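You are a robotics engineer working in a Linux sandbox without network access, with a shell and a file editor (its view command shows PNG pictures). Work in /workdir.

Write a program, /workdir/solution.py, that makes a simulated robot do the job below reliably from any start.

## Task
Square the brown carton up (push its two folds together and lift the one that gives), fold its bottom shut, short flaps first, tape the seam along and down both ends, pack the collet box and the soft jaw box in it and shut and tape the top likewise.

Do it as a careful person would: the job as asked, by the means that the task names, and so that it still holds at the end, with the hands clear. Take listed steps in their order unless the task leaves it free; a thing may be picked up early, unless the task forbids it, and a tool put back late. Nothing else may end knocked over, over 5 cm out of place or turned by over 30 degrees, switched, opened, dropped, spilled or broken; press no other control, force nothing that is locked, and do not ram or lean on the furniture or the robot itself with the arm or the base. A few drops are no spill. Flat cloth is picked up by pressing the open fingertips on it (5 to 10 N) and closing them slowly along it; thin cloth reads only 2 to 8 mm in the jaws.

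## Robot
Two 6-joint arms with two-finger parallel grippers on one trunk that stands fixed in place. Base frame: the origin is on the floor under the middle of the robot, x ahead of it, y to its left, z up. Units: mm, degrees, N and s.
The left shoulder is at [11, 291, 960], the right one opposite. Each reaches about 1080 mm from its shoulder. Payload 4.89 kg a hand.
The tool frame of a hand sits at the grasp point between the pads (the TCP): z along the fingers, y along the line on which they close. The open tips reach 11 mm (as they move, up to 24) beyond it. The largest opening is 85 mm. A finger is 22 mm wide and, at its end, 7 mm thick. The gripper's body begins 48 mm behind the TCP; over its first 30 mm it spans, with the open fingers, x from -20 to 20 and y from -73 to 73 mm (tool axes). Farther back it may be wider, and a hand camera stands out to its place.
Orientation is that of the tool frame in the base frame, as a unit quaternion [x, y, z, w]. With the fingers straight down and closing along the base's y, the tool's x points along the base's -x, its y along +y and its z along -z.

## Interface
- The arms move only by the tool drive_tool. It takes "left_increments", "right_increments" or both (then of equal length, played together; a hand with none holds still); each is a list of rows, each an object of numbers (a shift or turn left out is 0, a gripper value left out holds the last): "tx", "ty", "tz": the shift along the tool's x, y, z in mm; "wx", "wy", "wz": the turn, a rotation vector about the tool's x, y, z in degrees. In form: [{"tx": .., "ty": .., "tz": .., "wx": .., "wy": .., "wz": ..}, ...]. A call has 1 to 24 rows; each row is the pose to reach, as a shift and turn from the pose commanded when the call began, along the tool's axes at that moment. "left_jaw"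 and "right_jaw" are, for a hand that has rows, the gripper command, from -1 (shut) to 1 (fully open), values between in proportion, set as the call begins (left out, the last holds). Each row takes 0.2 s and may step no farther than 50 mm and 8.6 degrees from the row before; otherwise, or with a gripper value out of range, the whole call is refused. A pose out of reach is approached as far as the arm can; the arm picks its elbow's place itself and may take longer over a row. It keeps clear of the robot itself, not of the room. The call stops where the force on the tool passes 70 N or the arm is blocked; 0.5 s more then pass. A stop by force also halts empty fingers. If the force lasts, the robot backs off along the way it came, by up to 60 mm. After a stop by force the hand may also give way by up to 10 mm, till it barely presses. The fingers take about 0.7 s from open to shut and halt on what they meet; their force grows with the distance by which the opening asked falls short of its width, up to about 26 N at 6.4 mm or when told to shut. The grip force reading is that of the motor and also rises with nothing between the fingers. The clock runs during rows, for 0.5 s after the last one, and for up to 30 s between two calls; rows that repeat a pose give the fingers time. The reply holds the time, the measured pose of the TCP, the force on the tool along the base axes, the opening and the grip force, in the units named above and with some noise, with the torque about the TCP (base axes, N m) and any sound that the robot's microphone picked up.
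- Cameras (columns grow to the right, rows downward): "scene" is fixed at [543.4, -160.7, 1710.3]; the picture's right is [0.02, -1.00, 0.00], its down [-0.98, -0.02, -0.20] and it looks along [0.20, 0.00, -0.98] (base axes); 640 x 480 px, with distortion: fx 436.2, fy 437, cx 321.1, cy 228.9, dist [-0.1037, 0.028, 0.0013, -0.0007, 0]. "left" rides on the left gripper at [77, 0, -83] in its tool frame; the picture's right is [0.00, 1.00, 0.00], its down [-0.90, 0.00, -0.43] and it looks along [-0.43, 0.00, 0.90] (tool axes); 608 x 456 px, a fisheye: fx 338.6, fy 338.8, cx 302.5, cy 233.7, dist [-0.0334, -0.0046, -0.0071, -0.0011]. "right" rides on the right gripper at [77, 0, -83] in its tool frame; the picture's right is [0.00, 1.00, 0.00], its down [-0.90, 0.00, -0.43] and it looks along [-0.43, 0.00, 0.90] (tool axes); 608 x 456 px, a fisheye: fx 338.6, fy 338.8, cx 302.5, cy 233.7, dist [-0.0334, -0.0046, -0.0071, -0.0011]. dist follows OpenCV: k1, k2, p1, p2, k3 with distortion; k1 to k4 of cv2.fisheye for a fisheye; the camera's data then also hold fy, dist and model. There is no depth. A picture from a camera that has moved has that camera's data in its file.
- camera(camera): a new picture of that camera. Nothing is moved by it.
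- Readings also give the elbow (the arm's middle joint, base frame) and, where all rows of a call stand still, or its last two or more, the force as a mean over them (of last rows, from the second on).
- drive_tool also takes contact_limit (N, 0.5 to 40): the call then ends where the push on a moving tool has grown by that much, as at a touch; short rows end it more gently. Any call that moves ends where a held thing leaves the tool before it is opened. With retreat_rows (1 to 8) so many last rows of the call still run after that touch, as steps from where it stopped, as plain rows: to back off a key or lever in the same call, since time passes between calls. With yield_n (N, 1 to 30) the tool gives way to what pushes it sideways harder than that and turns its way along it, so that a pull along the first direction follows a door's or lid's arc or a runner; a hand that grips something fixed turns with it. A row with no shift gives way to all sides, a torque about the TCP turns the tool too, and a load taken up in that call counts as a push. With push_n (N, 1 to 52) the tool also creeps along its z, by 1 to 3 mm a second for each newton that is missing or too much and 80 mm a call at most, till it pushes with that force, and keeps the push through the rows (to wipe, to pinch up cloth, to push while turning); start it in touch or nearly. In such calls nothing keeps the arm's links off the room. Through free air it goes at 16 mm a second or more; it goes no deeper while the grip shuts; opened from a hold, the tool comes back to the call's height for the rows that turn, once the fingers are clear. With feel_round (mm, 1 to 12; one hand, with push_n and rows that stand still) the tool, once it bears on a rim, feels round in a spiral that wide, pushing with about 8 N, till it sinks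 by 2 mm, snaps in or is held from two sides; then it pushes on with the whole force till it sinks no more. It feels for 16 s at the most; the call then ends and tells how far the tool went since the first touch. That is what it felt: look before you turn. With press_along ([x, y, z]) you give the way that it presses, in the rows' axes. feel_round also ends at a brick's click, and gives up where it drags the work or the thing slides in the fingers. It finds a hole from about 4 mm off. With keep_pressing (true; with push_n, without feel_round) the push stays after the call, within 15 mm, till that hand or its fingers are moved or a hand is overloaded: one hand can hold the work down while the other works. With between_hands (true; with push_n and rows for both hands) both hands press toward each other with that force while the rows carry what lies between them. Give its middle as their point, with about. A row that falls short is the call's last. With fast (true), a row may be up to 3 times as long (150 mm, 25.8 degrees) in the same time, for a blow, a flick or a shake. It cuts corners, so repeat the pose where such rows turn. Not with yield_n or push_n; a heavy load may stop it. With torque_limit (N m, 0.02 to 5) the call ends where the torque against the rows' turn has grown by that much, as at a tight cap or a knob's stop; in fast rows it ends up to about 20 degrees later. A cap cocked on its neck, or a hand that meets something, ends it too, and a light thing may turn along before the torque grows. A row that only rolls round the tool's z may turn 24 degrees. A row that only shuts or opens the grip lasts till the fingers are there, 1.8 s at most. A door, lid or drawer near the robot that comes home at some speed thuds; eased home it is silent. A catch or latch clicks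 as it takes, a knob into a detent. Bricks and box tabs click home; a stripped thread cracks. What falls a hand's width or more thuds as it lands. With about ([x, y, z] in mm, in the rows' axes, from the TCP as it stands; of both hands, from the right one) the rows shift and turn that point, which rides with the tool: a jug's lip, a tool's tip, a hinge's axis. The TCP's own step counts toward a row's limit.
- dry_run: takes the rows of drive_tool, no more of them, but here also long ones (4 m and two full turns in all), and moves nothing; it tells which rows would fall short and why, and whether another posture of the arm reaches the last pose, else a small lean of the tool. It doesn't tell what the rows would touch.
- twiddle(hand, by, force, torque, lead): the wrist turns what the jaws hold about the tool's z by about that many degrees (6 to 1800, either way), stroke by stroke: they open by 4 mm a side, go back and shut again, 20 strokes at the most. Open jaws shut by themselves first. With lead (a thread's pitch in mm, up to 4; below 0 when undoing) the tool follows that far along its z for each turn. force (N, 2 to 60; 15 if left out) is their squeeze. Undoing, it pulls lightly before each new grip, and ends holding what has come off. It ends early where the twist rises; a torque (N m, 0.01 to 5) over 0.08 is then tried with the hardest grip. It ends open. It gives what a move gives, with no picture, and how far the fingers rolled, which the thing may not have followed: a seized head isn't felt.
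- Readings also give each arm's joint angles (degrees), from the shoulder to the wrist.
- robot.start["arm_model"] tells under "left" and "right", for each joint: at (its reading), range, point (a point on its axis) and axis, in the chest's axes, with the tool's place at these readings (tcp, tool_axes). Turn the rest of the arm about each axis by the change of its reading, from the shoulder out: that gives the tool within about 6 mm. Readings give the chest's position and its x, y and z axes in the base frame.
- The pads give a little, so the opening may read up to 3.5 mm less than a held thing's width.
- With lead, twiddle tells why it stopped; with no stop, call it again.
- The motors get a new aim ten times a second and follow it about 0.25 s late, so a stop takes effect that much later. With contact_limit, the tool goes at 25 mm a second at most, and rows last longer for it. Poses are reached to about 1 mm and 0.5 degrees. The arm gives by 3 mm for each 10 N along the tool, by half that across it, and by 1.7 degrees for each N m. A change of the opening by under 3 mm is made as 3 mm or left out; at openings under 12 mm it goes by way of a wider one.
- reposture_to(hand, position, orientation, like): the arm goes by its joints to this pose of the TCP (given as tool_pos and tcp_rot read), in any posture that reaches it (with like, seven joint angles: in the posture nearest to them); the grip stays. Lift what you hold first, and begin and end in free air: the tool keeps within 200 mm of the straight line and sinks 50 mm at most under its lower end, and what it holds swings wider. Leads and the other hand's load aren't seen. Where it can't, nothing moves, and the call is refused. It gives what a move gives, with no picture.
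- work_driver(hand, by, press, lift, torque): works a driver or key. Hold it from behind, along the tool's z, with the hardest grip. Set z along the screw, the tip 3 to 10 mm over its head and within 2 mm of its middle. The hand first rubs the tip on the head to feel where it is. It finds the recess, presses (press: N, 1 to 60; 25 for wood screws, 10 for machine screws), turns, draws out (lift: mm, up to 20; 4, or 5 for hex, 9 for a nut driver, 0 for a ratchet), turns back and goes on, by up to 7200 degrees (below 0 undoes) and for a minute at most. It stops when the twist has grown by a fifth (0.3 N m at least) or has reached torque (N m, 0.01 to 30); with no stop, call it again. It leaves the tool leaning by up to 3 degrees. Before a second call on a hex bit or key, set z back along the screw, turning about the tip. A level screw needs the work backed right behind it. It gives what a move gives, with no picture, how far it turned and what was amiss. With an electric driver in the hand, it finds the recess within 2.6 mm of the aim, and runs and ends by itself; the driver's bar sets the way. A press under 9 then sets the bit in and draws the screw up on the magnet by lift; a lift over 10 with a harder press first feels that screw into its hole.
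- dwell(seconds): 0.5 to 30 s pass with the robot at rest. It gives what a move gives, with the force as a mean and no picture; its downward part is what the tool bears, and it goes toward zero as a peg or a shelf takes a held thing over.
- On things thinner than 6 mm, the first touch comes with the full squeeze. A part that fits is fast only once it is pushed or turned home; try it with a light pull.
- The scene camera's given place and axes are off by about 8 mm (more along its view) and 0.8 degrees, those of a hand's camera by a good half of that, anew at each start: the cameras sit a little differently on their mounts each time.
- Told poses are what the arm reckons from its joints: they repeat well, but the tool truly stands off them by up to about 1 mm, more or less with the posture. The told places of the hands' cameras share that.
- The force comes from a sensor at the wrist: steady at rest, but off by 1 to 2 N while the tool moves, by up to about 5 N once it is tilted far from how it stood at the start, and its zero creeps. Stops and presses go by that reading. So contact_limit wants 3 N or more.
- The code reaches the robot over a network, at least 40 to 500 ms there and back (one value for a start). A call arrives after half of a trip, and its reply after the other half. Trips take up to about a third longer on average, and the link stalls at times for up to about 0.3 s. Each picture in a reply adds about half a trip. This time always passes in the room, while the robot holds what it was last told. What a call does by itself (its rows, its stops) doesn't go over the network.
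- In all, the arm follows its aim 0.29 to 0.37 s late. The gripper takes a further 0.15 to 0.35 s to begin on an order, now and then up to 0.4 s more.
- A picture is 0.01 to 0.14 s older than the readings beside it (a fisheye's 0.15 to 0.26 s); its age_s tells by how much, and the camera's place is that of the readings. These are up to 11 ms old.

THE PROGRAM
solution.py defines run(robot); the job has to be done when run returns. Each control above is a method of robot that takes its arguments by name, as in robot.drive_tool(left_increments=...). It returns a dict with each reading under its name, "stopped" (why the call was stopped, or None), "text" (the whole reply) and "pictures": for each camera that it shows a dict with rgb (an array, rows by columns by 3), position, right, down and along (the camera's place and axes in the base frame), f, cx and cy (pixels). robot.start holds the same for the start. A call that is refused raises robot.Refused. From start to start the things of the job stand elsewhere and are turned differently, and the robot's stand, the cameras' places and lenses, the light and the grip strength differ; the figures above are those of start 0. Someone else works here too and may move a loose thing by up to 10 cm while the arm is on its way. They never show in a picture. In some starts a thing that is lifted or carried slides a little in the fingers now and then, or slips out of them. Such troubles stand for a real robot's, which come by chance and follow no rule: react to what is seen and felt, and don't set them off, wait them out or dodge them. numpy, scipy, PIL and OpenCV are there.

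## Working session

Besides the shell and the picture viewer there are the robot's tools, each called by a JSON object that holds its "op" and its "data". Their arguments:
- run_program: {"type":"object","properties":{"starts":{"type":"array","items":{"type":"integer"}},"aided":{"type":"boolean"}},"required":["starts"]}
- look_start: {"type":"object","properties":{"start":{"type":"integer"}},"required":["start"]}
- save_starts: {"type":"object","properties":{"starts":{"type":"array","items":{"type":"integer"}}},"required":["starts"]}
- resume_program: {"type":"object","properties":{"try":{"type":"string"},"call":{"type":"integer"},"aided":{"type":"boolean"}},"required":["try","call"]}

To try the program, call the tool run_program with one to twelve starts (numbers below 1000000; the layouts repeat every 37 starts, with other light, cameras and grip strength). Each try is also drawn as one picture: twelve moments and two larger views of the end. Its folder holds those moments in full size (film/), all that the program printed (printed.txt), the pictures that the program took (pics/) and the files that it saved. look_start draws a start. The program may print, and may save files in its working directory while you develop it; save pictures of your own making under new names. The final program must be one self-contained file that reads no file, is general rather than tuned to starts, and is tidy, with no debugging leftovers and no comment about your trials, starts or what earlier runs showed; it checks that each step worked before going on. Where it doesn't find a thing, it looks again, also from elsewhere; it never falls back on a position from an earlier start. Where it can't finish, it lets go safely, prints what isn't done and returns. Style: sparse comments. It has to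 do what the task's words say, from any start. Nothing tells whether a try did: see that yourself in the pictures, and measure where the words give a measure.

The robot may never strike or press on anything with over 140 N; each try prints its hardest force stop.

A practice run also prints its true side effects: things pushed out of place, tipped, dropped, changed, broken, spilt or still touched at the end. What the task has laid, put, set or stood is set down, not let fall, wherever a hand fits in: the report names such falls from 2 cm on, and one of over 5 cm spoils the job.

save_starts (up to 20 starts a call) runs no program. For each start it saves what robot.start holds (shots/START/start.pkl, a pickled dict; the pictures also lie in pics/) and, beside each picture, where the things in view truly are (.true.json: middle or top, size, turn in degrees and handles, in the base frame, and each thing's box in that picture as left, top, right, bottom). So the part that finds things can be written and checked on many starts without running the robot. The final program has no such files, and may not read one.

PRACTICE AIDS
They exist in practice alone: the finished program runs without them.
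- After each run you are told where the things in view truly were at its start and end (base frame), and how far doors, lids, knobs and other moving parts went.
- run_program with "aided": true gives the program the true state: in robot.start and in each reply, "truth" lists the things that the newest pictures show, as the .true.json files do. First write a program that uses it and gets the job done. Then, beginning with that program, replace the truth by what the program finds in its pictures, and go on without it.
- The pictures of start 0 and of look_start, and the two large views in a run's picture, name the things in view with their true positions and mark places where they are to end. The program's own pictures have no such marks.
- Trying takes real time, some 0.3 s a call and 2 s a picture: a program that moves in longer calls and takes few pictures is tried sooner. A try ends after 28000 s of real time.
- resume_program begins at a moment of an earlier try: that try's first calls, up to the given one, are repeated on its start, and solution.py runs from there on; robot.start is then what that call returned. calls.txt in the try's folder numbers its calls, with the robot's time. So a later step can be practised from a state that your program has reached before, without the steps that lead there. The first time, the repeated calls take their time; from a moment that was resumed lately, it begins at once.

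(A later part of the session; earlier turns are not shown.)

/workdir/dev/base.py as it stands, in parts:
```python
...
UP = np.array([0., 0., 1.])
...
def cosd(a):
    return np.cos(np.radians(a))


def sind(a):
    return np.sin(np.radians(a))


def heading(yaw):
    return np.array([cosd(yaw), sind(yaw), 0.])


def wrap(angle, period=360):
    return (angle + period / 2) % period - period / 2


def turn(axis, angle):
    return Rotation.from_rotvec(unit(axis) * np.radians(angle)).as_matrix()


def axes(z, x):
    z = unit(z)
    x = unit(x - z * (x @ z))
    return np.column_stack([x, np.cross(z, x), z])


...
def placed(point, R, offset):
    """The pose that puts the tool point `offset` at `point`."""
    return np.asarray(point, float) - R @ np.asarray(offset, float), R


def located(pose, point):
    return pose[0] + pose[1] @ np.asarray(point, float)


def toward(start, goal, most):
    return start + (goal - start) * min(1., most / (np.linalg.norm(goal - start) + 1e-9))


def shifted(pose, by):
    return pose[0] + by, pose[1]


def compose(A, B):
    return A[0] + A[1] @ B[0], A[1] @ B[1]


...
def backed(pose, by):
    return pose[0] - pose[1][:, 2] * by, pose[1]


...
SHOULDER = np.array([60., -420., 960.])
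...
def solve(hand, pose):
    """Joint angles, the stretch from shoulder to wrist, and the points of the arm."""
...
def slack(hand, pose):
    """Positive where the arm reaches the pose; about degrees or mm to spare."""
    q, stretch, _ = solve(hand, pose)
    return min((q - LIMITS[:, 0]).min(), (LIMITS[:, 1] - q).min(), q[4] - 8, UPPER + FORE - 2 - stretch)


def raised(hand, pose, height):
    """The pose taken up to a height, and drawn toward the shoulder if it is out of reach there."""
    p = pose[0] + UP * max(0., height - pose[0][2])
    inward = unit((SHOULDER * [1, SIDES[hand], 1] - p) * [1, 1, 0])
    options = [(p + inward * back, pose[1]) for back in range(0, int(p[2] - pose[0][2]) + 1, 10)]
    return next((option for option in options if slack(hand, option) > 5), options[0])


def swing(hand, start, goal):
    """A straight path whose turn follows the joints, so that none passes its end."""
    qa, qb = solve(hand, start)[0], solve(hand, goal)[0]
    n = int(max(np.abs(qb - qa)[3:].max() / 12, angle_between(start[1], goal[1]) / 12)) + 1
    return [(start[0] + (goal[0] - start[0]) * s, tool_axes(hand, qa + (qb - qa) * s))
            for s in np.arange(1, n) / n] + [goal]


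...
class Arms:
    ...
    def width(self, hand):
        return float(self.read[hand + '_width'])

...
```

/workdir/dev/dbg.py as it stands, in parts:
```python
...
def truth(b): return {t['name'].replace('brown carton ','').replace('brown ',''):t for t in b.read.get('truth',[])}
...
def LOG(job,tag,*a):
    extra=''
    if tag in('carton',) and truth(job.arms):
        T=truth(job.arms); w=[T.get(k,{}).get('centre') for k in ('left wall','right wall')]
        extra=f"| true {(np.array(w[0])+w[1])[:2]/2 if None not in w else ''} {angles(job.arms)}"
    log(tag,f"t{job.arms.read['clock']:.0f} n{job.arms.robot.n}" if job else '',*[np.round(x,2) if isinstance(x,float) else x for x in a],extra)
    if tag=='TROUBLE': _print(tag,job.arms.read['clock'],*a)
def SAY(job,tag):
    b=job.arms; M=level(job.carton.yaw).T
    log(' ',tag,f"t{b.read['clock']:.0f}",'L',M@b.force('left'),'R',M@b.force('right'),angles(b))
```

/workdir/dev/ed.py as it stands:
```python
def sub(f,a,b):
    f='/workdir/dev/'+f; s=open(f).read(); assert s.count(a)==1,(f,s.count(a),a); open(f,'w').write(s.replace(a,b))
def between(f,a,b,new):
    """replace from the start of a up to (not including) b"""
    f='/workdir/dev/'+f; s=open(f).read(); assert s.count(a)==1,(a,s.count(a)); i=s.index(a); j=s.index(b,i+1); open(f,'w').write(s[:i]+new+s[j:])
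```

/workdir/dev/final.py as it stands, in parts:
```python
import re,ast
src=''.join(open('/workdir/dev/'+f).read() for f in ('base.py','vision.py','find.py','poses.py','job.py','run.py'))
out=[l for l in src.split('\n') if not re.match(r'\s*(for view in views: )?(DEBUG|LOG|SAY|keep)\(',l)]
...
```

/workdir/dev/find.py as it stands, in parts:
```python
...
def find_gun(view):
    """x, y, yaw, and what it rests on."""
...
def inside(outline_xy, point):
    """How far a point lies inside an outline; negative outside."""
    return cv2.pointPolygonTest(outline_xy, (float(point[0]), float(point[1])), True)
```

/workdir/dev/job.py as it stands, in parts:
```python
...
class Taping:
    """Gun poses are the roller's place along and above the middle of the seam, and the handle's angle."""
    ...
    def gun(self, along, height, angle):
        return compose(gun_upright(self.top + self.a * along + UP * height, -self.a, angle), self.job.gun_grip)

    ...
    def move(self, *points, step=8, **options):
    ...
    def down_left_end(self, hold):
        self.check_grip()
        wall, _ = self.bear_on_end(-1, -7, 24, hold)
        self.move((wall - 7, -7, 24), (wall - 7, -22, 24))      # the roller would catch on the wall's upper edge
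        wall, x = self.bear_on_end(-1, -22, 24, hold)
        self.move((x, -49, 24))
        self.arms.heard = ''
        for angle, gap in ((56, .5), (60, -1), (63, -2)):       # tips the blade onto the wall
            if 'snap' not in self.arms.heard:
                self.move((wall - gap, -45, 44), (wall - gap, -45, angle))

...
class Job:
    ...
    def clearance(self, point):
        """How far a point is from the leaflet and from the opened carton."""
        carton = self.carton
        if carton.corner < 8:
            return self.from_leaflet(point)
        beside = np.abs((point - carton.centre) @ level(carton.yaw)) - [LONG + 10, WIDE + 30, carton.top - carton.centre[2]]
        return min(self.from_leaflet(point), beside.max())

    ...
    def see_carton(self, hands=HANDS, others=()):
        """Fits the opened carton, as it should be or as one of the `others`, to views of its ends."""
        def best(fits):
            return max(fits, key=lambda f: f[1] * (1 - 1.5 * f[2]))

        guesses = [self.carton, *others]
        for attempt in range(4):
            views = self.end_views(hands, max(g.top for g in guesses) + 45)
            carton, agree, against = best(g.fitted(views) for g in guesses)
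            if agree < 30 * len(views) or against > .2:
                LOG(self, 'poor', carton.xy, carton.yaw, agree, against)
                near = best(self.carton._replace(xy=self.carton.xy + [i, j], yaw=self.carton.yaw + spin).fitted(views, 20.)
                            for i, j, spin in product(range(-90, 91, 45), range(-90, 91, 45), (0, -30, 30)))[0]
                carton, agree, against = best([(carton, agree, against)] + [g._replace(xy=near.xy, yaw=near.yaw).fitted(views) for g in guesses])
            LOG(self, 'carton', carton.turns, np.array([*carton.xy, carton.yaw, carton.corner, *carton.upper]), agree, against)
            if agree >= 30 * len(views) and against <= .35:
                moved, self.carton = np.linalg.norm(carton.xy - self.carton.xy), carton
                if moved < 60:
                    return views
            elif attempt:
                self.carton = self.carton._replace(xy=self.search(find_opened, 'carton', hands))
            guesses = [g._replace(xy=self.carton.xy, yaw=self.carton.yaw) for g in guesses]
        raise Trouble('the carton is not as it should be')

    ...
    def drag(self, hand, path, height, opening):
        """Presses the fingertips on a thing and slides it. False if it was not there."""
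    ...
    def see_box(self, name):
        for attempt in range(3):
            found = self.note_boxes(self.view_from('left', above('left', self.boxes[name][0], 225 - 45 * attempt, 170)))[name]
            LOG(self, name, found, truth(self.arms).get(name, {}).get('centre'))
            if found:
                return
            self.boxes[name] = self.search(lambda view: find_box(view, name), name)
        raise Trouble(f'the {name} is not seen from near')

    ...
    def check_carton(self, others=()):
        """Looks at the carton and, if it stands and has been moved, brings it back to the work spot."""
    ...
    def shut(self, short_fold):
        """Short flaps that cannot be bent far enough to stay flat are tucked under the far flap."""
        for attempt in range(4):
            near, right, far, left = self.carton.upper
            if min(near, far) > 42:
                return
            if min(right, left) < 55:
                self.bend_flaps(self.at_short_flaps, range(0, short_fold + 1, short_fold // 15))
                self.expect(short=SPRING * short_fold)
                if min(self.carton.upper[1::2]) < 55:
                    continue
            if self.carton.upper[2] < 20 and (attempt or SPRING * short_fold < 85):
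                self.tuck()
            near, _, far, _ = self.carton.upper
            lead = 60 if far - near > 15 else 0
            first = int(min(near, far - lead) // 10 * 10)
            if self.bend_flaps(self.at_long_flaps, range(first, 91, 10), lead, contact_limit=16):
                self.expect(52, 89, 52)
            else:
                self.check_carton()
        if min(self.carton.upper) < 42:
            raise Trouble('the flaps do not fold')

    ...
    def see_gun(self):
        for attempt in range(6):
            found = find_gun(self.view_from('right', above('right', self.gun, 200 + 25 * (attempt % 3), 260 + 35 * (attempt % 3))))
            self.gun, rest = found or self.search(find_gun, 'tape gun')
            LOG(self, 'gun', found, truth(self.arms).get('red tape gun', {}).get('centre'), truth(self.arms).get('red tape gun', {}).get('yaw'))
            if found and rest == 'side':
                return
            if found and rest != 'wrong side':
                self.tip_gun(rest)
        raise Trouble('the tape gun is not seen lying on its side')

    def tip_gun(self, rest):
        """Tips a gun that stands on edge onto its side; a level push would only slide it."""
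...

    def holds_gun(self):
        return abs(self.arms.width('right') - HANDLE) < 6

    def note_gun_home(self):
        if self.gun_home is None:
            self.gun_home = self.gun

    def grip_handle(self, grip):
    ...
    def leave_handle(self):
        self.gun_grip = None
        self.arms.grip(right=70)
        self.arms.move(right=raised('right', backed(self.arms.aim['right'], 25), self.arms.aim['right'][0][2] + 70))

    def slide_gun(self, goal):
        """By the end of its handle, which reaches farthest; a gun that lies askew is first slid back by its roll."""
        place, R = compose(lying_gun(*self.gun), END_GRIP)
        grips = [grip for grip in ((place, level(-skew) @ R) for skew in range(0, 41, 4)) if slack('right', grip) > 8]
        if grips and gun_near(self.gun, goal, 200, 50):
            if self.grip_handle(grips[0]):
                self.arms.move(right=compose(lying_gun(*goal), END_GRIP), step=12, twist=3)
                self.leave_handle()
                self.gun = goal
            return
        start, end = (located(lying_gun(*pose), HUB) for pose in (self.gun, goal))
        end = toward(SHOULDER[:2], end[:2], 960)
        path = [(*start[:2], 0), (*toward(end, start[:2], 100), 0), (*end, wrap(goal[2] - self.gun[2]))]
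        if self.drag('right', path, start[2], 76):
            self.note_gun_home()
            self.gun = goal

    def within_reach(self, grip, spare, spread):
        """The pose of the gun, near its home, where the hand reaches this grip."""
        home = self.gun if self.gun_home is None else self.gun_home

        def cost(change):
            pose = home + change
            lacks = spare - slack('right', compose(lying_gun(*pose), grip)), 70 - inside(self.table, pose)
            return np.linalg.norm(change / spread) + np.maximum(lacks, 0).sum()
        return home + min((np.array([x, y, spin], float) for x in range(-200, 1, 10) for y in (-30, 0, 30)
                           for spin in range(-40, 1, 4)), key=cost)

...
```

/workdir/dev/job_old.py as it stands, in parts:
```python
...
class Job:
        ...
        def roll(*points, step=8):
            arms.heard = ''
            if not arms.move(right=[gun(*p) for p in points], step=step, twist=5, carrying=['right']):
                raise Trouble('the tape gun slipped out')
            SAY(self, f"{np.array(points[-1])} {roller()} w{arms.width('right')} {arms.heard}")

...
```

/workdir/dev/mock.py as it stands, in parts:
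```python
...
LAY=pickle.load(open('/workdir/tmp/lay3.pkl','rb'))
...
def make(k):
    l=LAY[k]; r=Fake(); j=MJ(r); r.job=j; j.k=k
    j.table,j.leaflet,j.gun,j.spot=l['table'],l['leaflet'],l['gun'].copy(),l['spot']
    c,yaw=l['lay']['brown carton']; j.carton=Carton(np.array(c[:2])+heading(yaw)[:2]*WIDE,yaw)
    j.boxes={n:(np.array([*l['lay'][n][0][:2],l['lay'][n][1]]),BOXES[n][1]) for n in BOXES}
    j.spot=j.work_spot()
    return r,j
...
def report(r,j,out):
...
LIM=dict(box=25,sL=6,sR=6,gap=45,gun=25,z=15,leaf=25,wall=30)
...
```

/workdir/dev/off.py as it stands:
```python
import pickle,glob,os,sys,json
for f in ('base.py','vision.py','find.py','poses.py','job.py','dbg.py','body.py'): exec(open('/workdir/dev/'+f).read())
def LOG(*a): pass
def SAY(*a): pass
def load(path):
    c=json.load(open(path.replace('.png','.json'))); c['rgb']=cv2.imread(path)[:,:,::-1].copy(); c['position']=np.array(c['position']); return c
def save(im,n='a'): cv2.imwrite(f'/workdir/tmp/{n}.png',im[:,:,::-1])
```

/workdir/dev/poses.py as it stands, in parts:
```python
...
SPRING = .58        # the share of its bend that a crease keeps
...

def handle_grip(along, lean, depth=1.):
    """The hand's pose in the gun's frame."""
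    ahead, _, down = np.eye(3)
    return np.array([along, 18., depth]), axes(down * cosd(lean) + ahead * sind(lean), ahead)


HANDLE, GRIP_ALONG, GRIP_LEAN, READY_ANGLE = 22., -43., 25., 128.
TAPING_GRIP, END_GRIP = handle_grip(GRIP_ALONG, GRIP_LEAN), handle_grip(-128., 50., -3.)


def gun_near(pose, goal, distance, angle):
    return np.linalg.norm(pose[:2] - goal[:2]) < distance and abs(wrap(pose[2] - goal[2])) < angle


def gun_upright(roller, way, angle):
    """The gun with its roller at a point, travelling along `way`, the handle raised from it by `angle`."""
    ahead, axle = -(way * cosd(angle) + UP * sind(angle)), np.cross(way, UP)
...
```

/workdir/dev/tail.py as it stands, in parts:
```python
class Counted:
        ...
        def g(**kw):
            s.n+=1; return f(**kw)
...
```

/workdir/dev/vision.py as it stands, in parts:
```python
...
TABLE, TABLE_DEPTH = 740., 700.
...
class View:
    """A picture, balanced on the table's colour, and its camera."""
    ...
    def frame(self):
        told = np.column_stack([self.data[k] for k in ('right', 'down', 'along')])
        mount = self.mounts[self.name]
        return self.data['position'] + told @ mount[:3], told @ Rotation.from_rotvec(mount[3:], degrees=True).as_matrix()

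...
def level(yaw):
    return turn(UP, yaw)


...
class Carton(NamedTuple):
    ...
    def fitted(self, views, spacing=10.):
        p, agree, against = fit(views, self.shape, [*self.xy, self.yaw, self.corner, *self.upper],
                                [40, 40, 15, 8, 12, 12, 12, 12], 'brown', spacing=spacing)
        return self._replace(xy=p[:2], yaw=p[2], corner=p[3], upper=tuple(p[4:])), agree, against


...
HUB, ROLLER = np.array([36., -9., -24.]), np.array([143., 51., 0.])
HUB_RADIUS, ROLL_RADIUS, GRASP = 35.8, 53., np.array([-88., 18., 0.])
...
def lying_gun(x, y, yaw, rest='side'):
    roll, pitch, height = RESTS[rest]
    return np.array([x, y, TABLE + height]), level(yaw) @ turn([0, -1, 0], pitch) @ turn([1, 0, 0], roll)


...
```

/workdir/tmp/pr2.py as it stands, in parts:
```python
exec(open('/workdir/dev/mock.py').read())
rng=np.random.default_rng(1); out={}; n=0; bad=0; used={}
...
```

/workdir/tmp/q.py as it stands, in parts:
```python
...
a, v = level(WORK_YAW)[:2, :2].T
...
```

```bash
cd /workdir; ls runs/053_start250/pics/*.png | sed -n '26,44p' | xargs -n1 basename | tr '\n' ' '; cat > tmp/h.py <<'E'
exec(open('/workdir/dev/off.py').read())
run='053_start250'; st=pickle.load(open(f'/workdir/runs/{run}/s4.pkl','rb')); c=Carton(*st['carton'])
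P=sorted(glob.glob(f'/workdir/runs/{run}/pics/*.png')); P=[p for p in P if 'scene' not in p and 140<int(os.path.basename(p)[:3])<235]
T=[(689,-43,-45),(683,-118,-11),(683,-118,-11),(690,-41,-30),(690,-40,-45),(690,-40,-45),(690,-40,-45)]
for k in range(0,len(P)-1,2):
    views=[View(os.path.basename(p)[:-4].split('_')[1],load(p),st['mounts']) for p in P[k:k+2]]
    for t in set(T):
      fs=[c._replace(xy=np.array(t[:2],float),yaw=t[2],upper=u).fitted(views) for u in ((0,0,0,0),(0,87,0,87))]
      if max(f[1] for f in fs)>70: print([os.path.basename(p) for p in P[k:k+2]],t,*[(np.round(f[0].upper),f[1],round(f[2],2)) for f in fs])
E
python3 tmp/h.py
```

```text
1037_left.png 1038_right.png 1041_scene.png 1053_left.png 1054_right.png 1065_left.png 1066_right.png 1069_left.png 1070_right.png 1078_left.png 1079_right.png 107_left.png 1082_scene.png 1094_left.png 1095_right.png 109_right.png 1106_left.png 1107_right.png 1110_left.png ['153_left.png', '154_right.png'] (690, -40, -45) (array([ 0., -3., -1.,  0.]), 98, np.float64(0.0)) (array([ 1., 87., -1., 87.]), 117, np.float64(0.23))
['153_left.png', '154_right.png'] (689, -43, -45) (array([ 0., -3., -1.,  0.]), 98, np.float64(0.0)) (array([ 1., 87., -1., 87.]), 117, np.float64(0.23))
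['153_left.png', '154_right.png'] (690, -41, -30) (array([ 1., -3., -1.,  0.]), 103, np.float64(0.0)) (array([ 1., 87., -1., 87.]), 117, np.float64(0.23))
['165_left.png', '166_right.png'] (690, -40, -45) (array([-2., 39.,  1.,  0.]), 108, np.float64(0.04)) (array([-1., 87.,  0., 87.]), 127, np.float64(0.07))
['165_left.png', '166_right.png'] (689, -43, -45) (array([-2., 39.,  1.,  0.]), 109, np.float64(0.04)) (array([-1., 87.,  0., 87.]), 127, np.float64(0.07))
['165_left.png', '166_right.png'] (690, -41, -30) (array([-1., 39.,  1.,  0.]), 107, np.float64(0.03)) (array([-1., 87.,  0., 87.]), 127, np.float64(0.07))
['180_left.png', '181_right.png'] (683, -118, -11) (array([-1.,  4., -1.,  0.]), 137, np.float64(0.02)) (array([-1., 87., -1., 88.]), 146, np.float64(0.03))
['180_left.png', '181_right.png'] (690, -41, -30) (array([-0.,  1.,  2.,  0.]), 96, np.float64(0.44)) (array([-7., 86., -0., 87.]), 56, np.float64(0.65))
['185_left.png', '186_right.png'] (690, -40, -45) (array([ 1., -6.,  2.,  0.]), 63, np.float64(0.62)) (array([ 4., 87.,  2., 87.]), 71, np.float64(0.68))
['185_left.png', '186_right.png'] (683, -118, -11) (array([ 1.,  0., -1.,  0.]), 74, np.float64(0.06)) (array([-0., 87.,  0., 87.]), 82, np.float64(0.17))
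['203_left.png', '204_right.png'] (690, -40, -45) (array([ 1., 39., -0.,  0.]), 91, np.float64(0.1)) (array([ 0., 87.,  0., 87.]), 91, np.float64(0.12))
['203_left.png', '204_right.png'] (689, -43, -45) (array([ 0., 39.,  0.,  0.]), 85, np.float64(0.1)) (array([-0., 87.,  1., 87.]), 107, np.float64(0.11))
['203_left.png', '204_right.png'] (690, -41, -30) (array([1., 0., 0., 0.]), 78, np.float64(0.08)) (array([-0., 87.,  1., 87.]), 106, np.float64(0.11))
['216_left.png', '217_right.png'] (690, -40, -45) (array([-0., 38., -0.,  0.]), 94, np.float64(0.05)) (array([ 0., 88., -1., 87.]), 125, np.float64(0.07))
['216_left.png', '217_right.png'] (689, -43, -45) (array([-0., 38., -0.,  0.]), 95, np.float64(0.05)) (array([ 0., 88., -1., 87.]), 124, np.float64(0.07))
['216_left.png', '217_right.png'] (690, -41, -30) (array([ 0., 38., -1.,  0.]), 98, np.float64(0.05)) (array([ 0., 88., -1., 87.]), 130, np.float64(0.07))
['220_left.png', '221_right.png'] (690, -40, -45) (array([-0., 38., -0.,  0.]), 105, np.float64(0.03)) (array([ 1., 88., -1., 88.]), 132, np.float64(0.07))
['220_left.png', '221_right.png'] (689, -43, -45) (array([-0., 38., -0.,  0.]), 104, np.float64(0.03)) (array([ 1., 88., -1., 88.]), 132, np.float64(0.07))
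['220_left.png', '221_right.png'] (690, -41, -30) (array([-0.,  0., -0.,  0.]), 90, np.float64(0.01)) (array([ 0., 88., -1., 89.]), 126, np.float64(0.07))
['232_left.png', '233_right.png'] (690, -40, -45) (array([ 1.,  0., -1.,  0.]), 109, np.float64(0.01)) (array([ 1., 88., -2., 86.]), 134, np.float64(0.08))
['232_left.png', '233_right.png'] (689, -43, -45) (array([ 1.,  0., -1.,  0.]), 109, np.float64(0.01)) (array([ 1., 88., -2., 86.]), 134, np.float64(0.08))
['232_left.png', '233_right.png'] (690, -41, -30) (array([ 0.,  0., -1.,  0.]), 96, np.float64(0.01)) (array([ 0., 88., -1., 86.]), 125, np.float64(0.07))
```

```bash
cd /workdir; cat > tmp/fl.py <<'E'
exec(open('/workdir/dev/mock.py').read())
r,j=make(18); j.carton=Carton(np.array([612.,-118]),-45.,3,90.); j.gun_grip=TAPING_GRIP; T=Taping(j)
print(solve('right',T.gun(-111,-49,24))[2].round())
p,R=handle_grip(GRIP_ALONG,GRIP_LEAN,-1); UNDER=(p,turn([1,0,0],180)@R)
OUT=np.array([(-150,18,0),(0,-50,0),(36,-62,0),(36,44,0),(150,55,0),(89,-9,0)],float)
def edge(x,y,yaw,tilt=82): return placed([x,y,TABLE],level(yaw)@turn([1,0,0],tilt),[HUB[0],HUB[1]-ROLL_RADIUS,-24])
for k in (0,2,5,15,18,22,27,32):
    r,j=make(k); j.carton=Carton(j.spot,-45.,1,90.); res={}
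    for x,y,yaw in product(range(700,1101,25),range(-560,-200,25),range(-120,61,15)):
        G=edge(x,y,yaw); H=compose(G,UNDER)
        s=min(slack('right',h) for h in (H,backed(H,45),shifted(H,UP*70)))
        if s<8: continue
        P=solve('right',backed(H,45))[2]
        pts=[located(G,o)+G[1][:,2]*d for o in OUT for d in (0,100)]
        m=min(inside(j.table,q) for q in pts); c=min(j.clearance(np.array([*q[:2],TABLE+30])) for q in pts+list(P[3:]))
        if m>10 and c>40: res.setdefault(yaw,[]).append((x,y,round(s),round(P[3:,2].min()-TABLE),round(P[3:,0].min())))
    print(k,j.spot.round(),j.gun.round(),{y:(len(v),v[len(v)//2]) for y,v in res.items() if y%30==0})
E
python3 tmp/fl.py
```

```text
[[ -49. -336.  960.]
 [ 150.  -78. 1234.]
 [ 254. -159. 1234.]
 [ 291. -111.  846.]
 [ 190.  -33.  846.]
 [ 202.  -17.  944.]
 [ 294.   20.  927.]
 [ 424.   72.  903.]]
0 [665. -65.] [ 992. -356.   49.] {30: (9, (900, -235, 15, 88, 790)), -60: (67, (1050, -460, 34, 19, 678)), -30: (80, (1025, -210, 34, 20, 690)), -90: (13, (1050, -435, 23, 20, 766))}
2 [648.  17.] [ 982. -185.   72.] {-60: (29, (1025, -260, 33, 19, 679)), -30: (24, (1025, -260, 35, 20, 679)), -90: (2, (1050, -335, 8, 20, 765))}
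5 [690. -40.] [1064. -456.   47.] {30: (9, (900, -235, 15, 88, 790)), -60: (66, (1025, -285, 34, 19, 679)), -30: (74, (1025, -285, 35, 20, 674)), -90: (13, (1050, -435, 23, 20, 766))}
15 [662. -12.] [ 974. -245.   73.] {-60: (57, (1025, -385, 36, 19, 667)), -30: (53, (1000, -210, 37, 20, 664)), 30: (3, (925, -235, 14, 88, 816)), -90: (10, (1050, -410, 22, 20, 766))}
18 [616. -86.] [1118. -364.   35.] {-60: (40, (1000, -385, 38, 19, 641)), -30: (60, (1000, -310, 33, 20, 642)), -90: (7, (1025, -435, 27, 20, 741))}
22 [690. -40.] [1036. -296.   60.] {-30: (54, (1050, -335, 32, 21, 690)), 30: (1, (925, -210, 13, 88, 817)), -60: (45, (1050, -335, 33, 19, 702)), -90: (3, (1050, -385, 20, 20, 766))}
27 [694. -36.] [1097. -246.   57.] {-60: (25, (1075, -360, 30, 19, 722)), -30: (32, (1050, -210, 31, 20, 715))}
32 [676. -40.] [1137. -363.   37.] {-30: (66, (1050, -435, 25, 21, 670)), 30: (3, (925, -235, 14, 88, 816)), -60: (53, (1050, -435, 34, 19, 682)), -90: (6, (1050, -385, 20, 20, 766))}
```

```bash
cd /workdir/dev; cat > /tmp/e4.py <<'E'
exec(open('/workdir/dev/ed.py').read())
between('poses.py','def handle_grip(','def gun_near(','''def handle_grip(along, lean, depth=1.):
    """The hand's pose in the gun's frame."""
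    return np.array([along, 18., depth]), turn([0, 1, 0], lean)


def trailing_grip(angle):
    """The hand's pose, in the frame of the gun as it will lie, while the gun stands on its nose at this angle to the vertical."""
    return shifted(handle_grip(-115., 50., -3.), [300 * (1 - sind(angle)), 0, -275 * cosd(angle)])


HANDLE, GRIP_ALONG, GRIP_LEAN, READY_ANGLE = 22., -43., 25., 128.
TAPING_GRIP, END_GRIP = handle_grip(GRIP_ALONG, GRIP_LEAN), handle_grip(-128., 50., -3.)
WRONG_SIDE_GRIP = handle_grip(-115., 145., 0.)


''')
sub('job.py','''            if found and rest != 'wrong side':
                self.tip_gun(rest)
''','''            if found:
                self.flip_gun() if rest == 'wrong side' else self.tip_gun(rest)
''')
sub('job.py','''        for attempt in range(6):
            found = find_gun(''','''        for attempt in range(8):
            found = find_gun(''')
sub('job.py','''    def holds_gun(self):''','''    def flip_gun(self):
        """Lifts a gun on its wrong side by the tail till it hangs, rolls the wrist, and trails it down again."""
        arms, goal = self.arms, self.within_reach(trailing_grip(20), 12, [50, 50, 30])
        grip = compose(lying_gun(*self.gun, 'wrong side'), WRONG_SIDE_GRIP)
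        if slack('right', grip) < 8 or not gun_near(self.gun, goal, 70, 30):
            self.drag_gun(goal, 'wrong side')
        elif self.grip_handle(grip):
            down = [compose(lying_gun(*goal), trailing_grip(angle)) for angle in range(20, 91, 10)]
            hanging = raised('right', shifted(grip, heading(self.gun[2]) * 100), down[0][0][2] + 15)
            if arms.move(right=[hanging] + swing('right', hanging, down[0]), step=20, carrying=['right']):
                SAY(self, f"hanging {arms.width('right')} {truth(arms).get('red tape gun', {}).get('tilt')}")
                arms.move(right=down, step=8, contact_limit=15, carrying=['right'])
                SAY(self, f"trailed {arms.aim['right'][0] - down[-1][0]}")
            self.leave_handle()
            self.gun = goal

    def holds_gun(self):''')
between('job.py','    def slide_gun(','    def within_reach(','''    def drag_gun(self, goal, rest='side'):
        """Slides and turns it with the fingertips on its roll."""
        start, end = (located(lying_gun(*pose, rest), HUB * [1, 1, 0]) for pose in (self.gun, goal))
        end = toward(SHOULDER[:2], end[:2], 960)
        path = [(*start[:2], 0), (*toward(end, start[:2], 100), 0), (*end, wrap(goal[2] - self.gun[2]))]
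        if self.drag('right', path, start[2] + 24, 76):
            self.note_gun_home()
            self.gun = goal

    def slide_gun(self, goal):
        """By the end of its handle, which reaches farthest; a gun that lies askew is first dragged back."""
        place, R = compose(lying_gun(*self.gun), END_GRIP)
        grips = [grip for grip in ((place, level(-skew) @ R) for skew in range(0, 41, 4)) if slack('right', grip) > 8]
        if not grips or not gun_near(self.gun, goal, 200, 50):
            self.drag_gun(goal)
        elif self.grip_handle(grips[0]):
            self.arms.move(right=compose(lying_gun(*goal), END_GRIP), step=12, twist=3)
            self.leave_handle()
            self.gun = goal

''')
sub('job.py','self.move((x, -49, 24))','self.move((x, -49, 31))')
sub('job.py','''            return max(fits, key=lambda f: f[1] * (1 - 1.5 * f[2]))''','''            return max(fits, key=lambda f: f[1] * (1 - 1.5 * f[2]) * (1.15 if f is fits[0] else 1))''')
sub('job.py','best(g.fitted(views) for g in guesses)','best([g.fitted(views) for g in guesses])')
between('job.py','                near = best(self.carton._replace','            LOG(self, \'carton\'','''                near = best([self.carton._replace(xy=self.carton.xy + [i, j], yaw=self.carton.yaw + spin).fitted(views, 20.)
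                             for i, j, spin in product(range(-90, 91, 45), range(-90, 91, 45), (0, -30, 30))])[0]
                carton, agree, against = best([g._replace(xy=near.xy, yaw=near.yaw).fitted(views) for g in guesses]
                                              + [(carton, agree, against)])
''')
sub('job.py','''        for attempt in range(4):
            near, right, far, left = self.carton.upper''','''        tucking = SPRING * short_fold < 85
        for _ in range(4):
            near, right, far, left = self.carton.upper''')
sub('job.py','''if self.carton.upper[2] < 20 and (attempt or SPRING * short_fold < 85):''','''if tucking and self.carton.upper[2] < 20:''')
sub('job.py','''            lead = 60 if far - near > 15 else 0
''','''            lead = far - near if far - near > 15 else 0
''')
sub('job.py','''            else:
                self.check_carton()
        if min(self.carton.upper) < 42:''','''            else:
                tucking = True
                self.check_carton()
        if min(self.carton.upper) < 42:''')
E
python3 /tmp/e4.py; cd ..; cat > tmp/fl2.py <<'E'
exec(open('/workdir/dev/mock.py').read())
print(handle_grip(-43,25)[1].round(2), axes(np.array([sind(25),0,cosd(25)]),np.array([1.,0,0])).round(2))
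out={}; rng=np.random.default_rng(0)
for k in LAY:
    r,j=make(k); j.boxes={}; j.carton=Carton(j.spot,-45.,1,90.); j.gun_home=j.gun.copy(); goal=j.within_reach(trailing_grip(20),12,[50,50,30])
    j.gun=goal+rng.uniform(-1,1,3)*[35,35,20]; j.see_gun(); j.flip_gun(); o={}; report(r,j,o)
    G=lying_gun(*goal); pts=[located(G,p) for p in ((-150,18,0),(36,-62,0),(36,44,0),(150,55,0))]
    print(k,(goal-j.gun_home).round(),round(min(inside(j.table,p) for p in pts)),round(min(j.clearance(p) for p in pts)),{t:{kk:x[0] for kk,x in d.items() if x[0]<LIM[kk]} for t,d in o.items() if any(x[0]<LIM[kk] for kk,x in d.items())})
E
python3 tmp/fl2.py
```

```text
[[ 0.9  0.   0.4]
 [ 0.   1.   0. ]
 [-0.4  0.   0.9]] [[ 0.9 -0.   0.4]
 [ 0.   1.   0. ]
 [-0.4  0.   0.9]]
0 [0. 0. 0.] 70 179 {}
1 [-70.   0. -16.] 103 182 {}
2 [-20.   0. -12.] 78 117 {}
3 [-40.   0. -12.] 6 168 {}
4 [0. 0. 0.] 72 131 {}
5 [-60.   0. -16.] 6 303 {'see_gun/view_from': {'sR': 5}}
7 [-10.   0.  -8.] 81 145 {}
8 [0. 0. 0.] 66 181 {}
9 [-20.   0. -12.] 14 156 {}
11 [-50.   0. -12.] 28 162 {}
13 [-70.   0. -32.] 2 164 {}
14 [-70.   0.  -8.] 71 211 {}
15 [-10.   0.  -8.] 108 116 {}
16 [-100.    0.  -12.] -2 220 {}
17 [-20.   0.  -8.] 44 162 {}
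18 [-100.    0.  -16.] 90 77 {}
19 [-80.  30.   0.] 4 66 {}
20 [-10.   0.  -8.] 56 163 {}
21 [-100.    0.  -32.] 18 273 {}
22 [-40.   0. -16.] 68 132 {}
23 [-90.   0. -16.] 114 97 {}
24 [-100.    0.  -24.] 8 194 {}
25 [-40.   0. -16.] 36 183 {}
26 [-20.   0.  -8.] 35 167 {'see_gun/view_from': {'sR': 5}}
27 [-100.    0.  -20.] 52 143 {}
28 [-30.   0. -16.] 56 131 {}
29 [-40.   0.  -8.] 46 172 {}
30 [-50.   0. -20.] 83 241 {}
31 [-70.   0. -28.] -3 156 {}
32 [-120.    0.  -16.] 55 170 {}
33 [-70.   0. -12.] 94 208 {}
34 [-70.   0.  -8.] 25 201 {}
35 [-40.   0. -16.] 22 177 {}
36 [-110.    0.  -32.] -19 205 {}
```

```bash
cd /workdir; ls; wc -l dev/*.py
```

```text
dev
pics
runs
shots
solution.py
start0
tmp
   264 dev/base.py
    15 dev/body.py
    26 dev/cam.py
    28 dev/dbg.py
    20 dev/e1.py
    12 dev/e10.py
    21 dev/e11.py
    23 dev/e12.py
    20 dev/e13.py
    16 dev/e14.py
    21 dev/e15.py
    31 dev/e16.py
    26 dev/e17.py
    22 dev/e18.py
    12 dev/e19.py
    22 dev/e2.py
    10 dev/e20.py
    26 dev/e21.py
    11 dev/e3.py
    26 dev/e4.py
    21 dev/e5.py
    22 dev/e6.py
    18 dev/e7.py
    24 dev/e8.py
    21 dev/e9.py
     5 dev/ed.py
    44 dev/ex.py
     6 dev/final.py
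   129 dev/find.py
   875 dev/job.py
   711 dev/job_045.py
   808 dev/job_051.py
   639 dev/job_old.py
    28 dev/kin.py
    69 dev/lib0.py
    98 dev/mock.py
     7 dev/off.py
     1 dev/plan.py
    72 dev/poses.py
    16 dev/run.py
    14 dev/sheet.py
    18 dev/t.py
    24 dev/tail.py
    20 dev/tools.py
   273 dev/vision.py
    12 dev/x1.py
    16 dev/x2.py
    22 dev/x3.py
    26 dev/x4.py
    27 dev/x5.py
    24 dev/x6.py
    15 dev/x7.py
    24 dev/x8.py
    21 dev/x9.py
  4802 total
```

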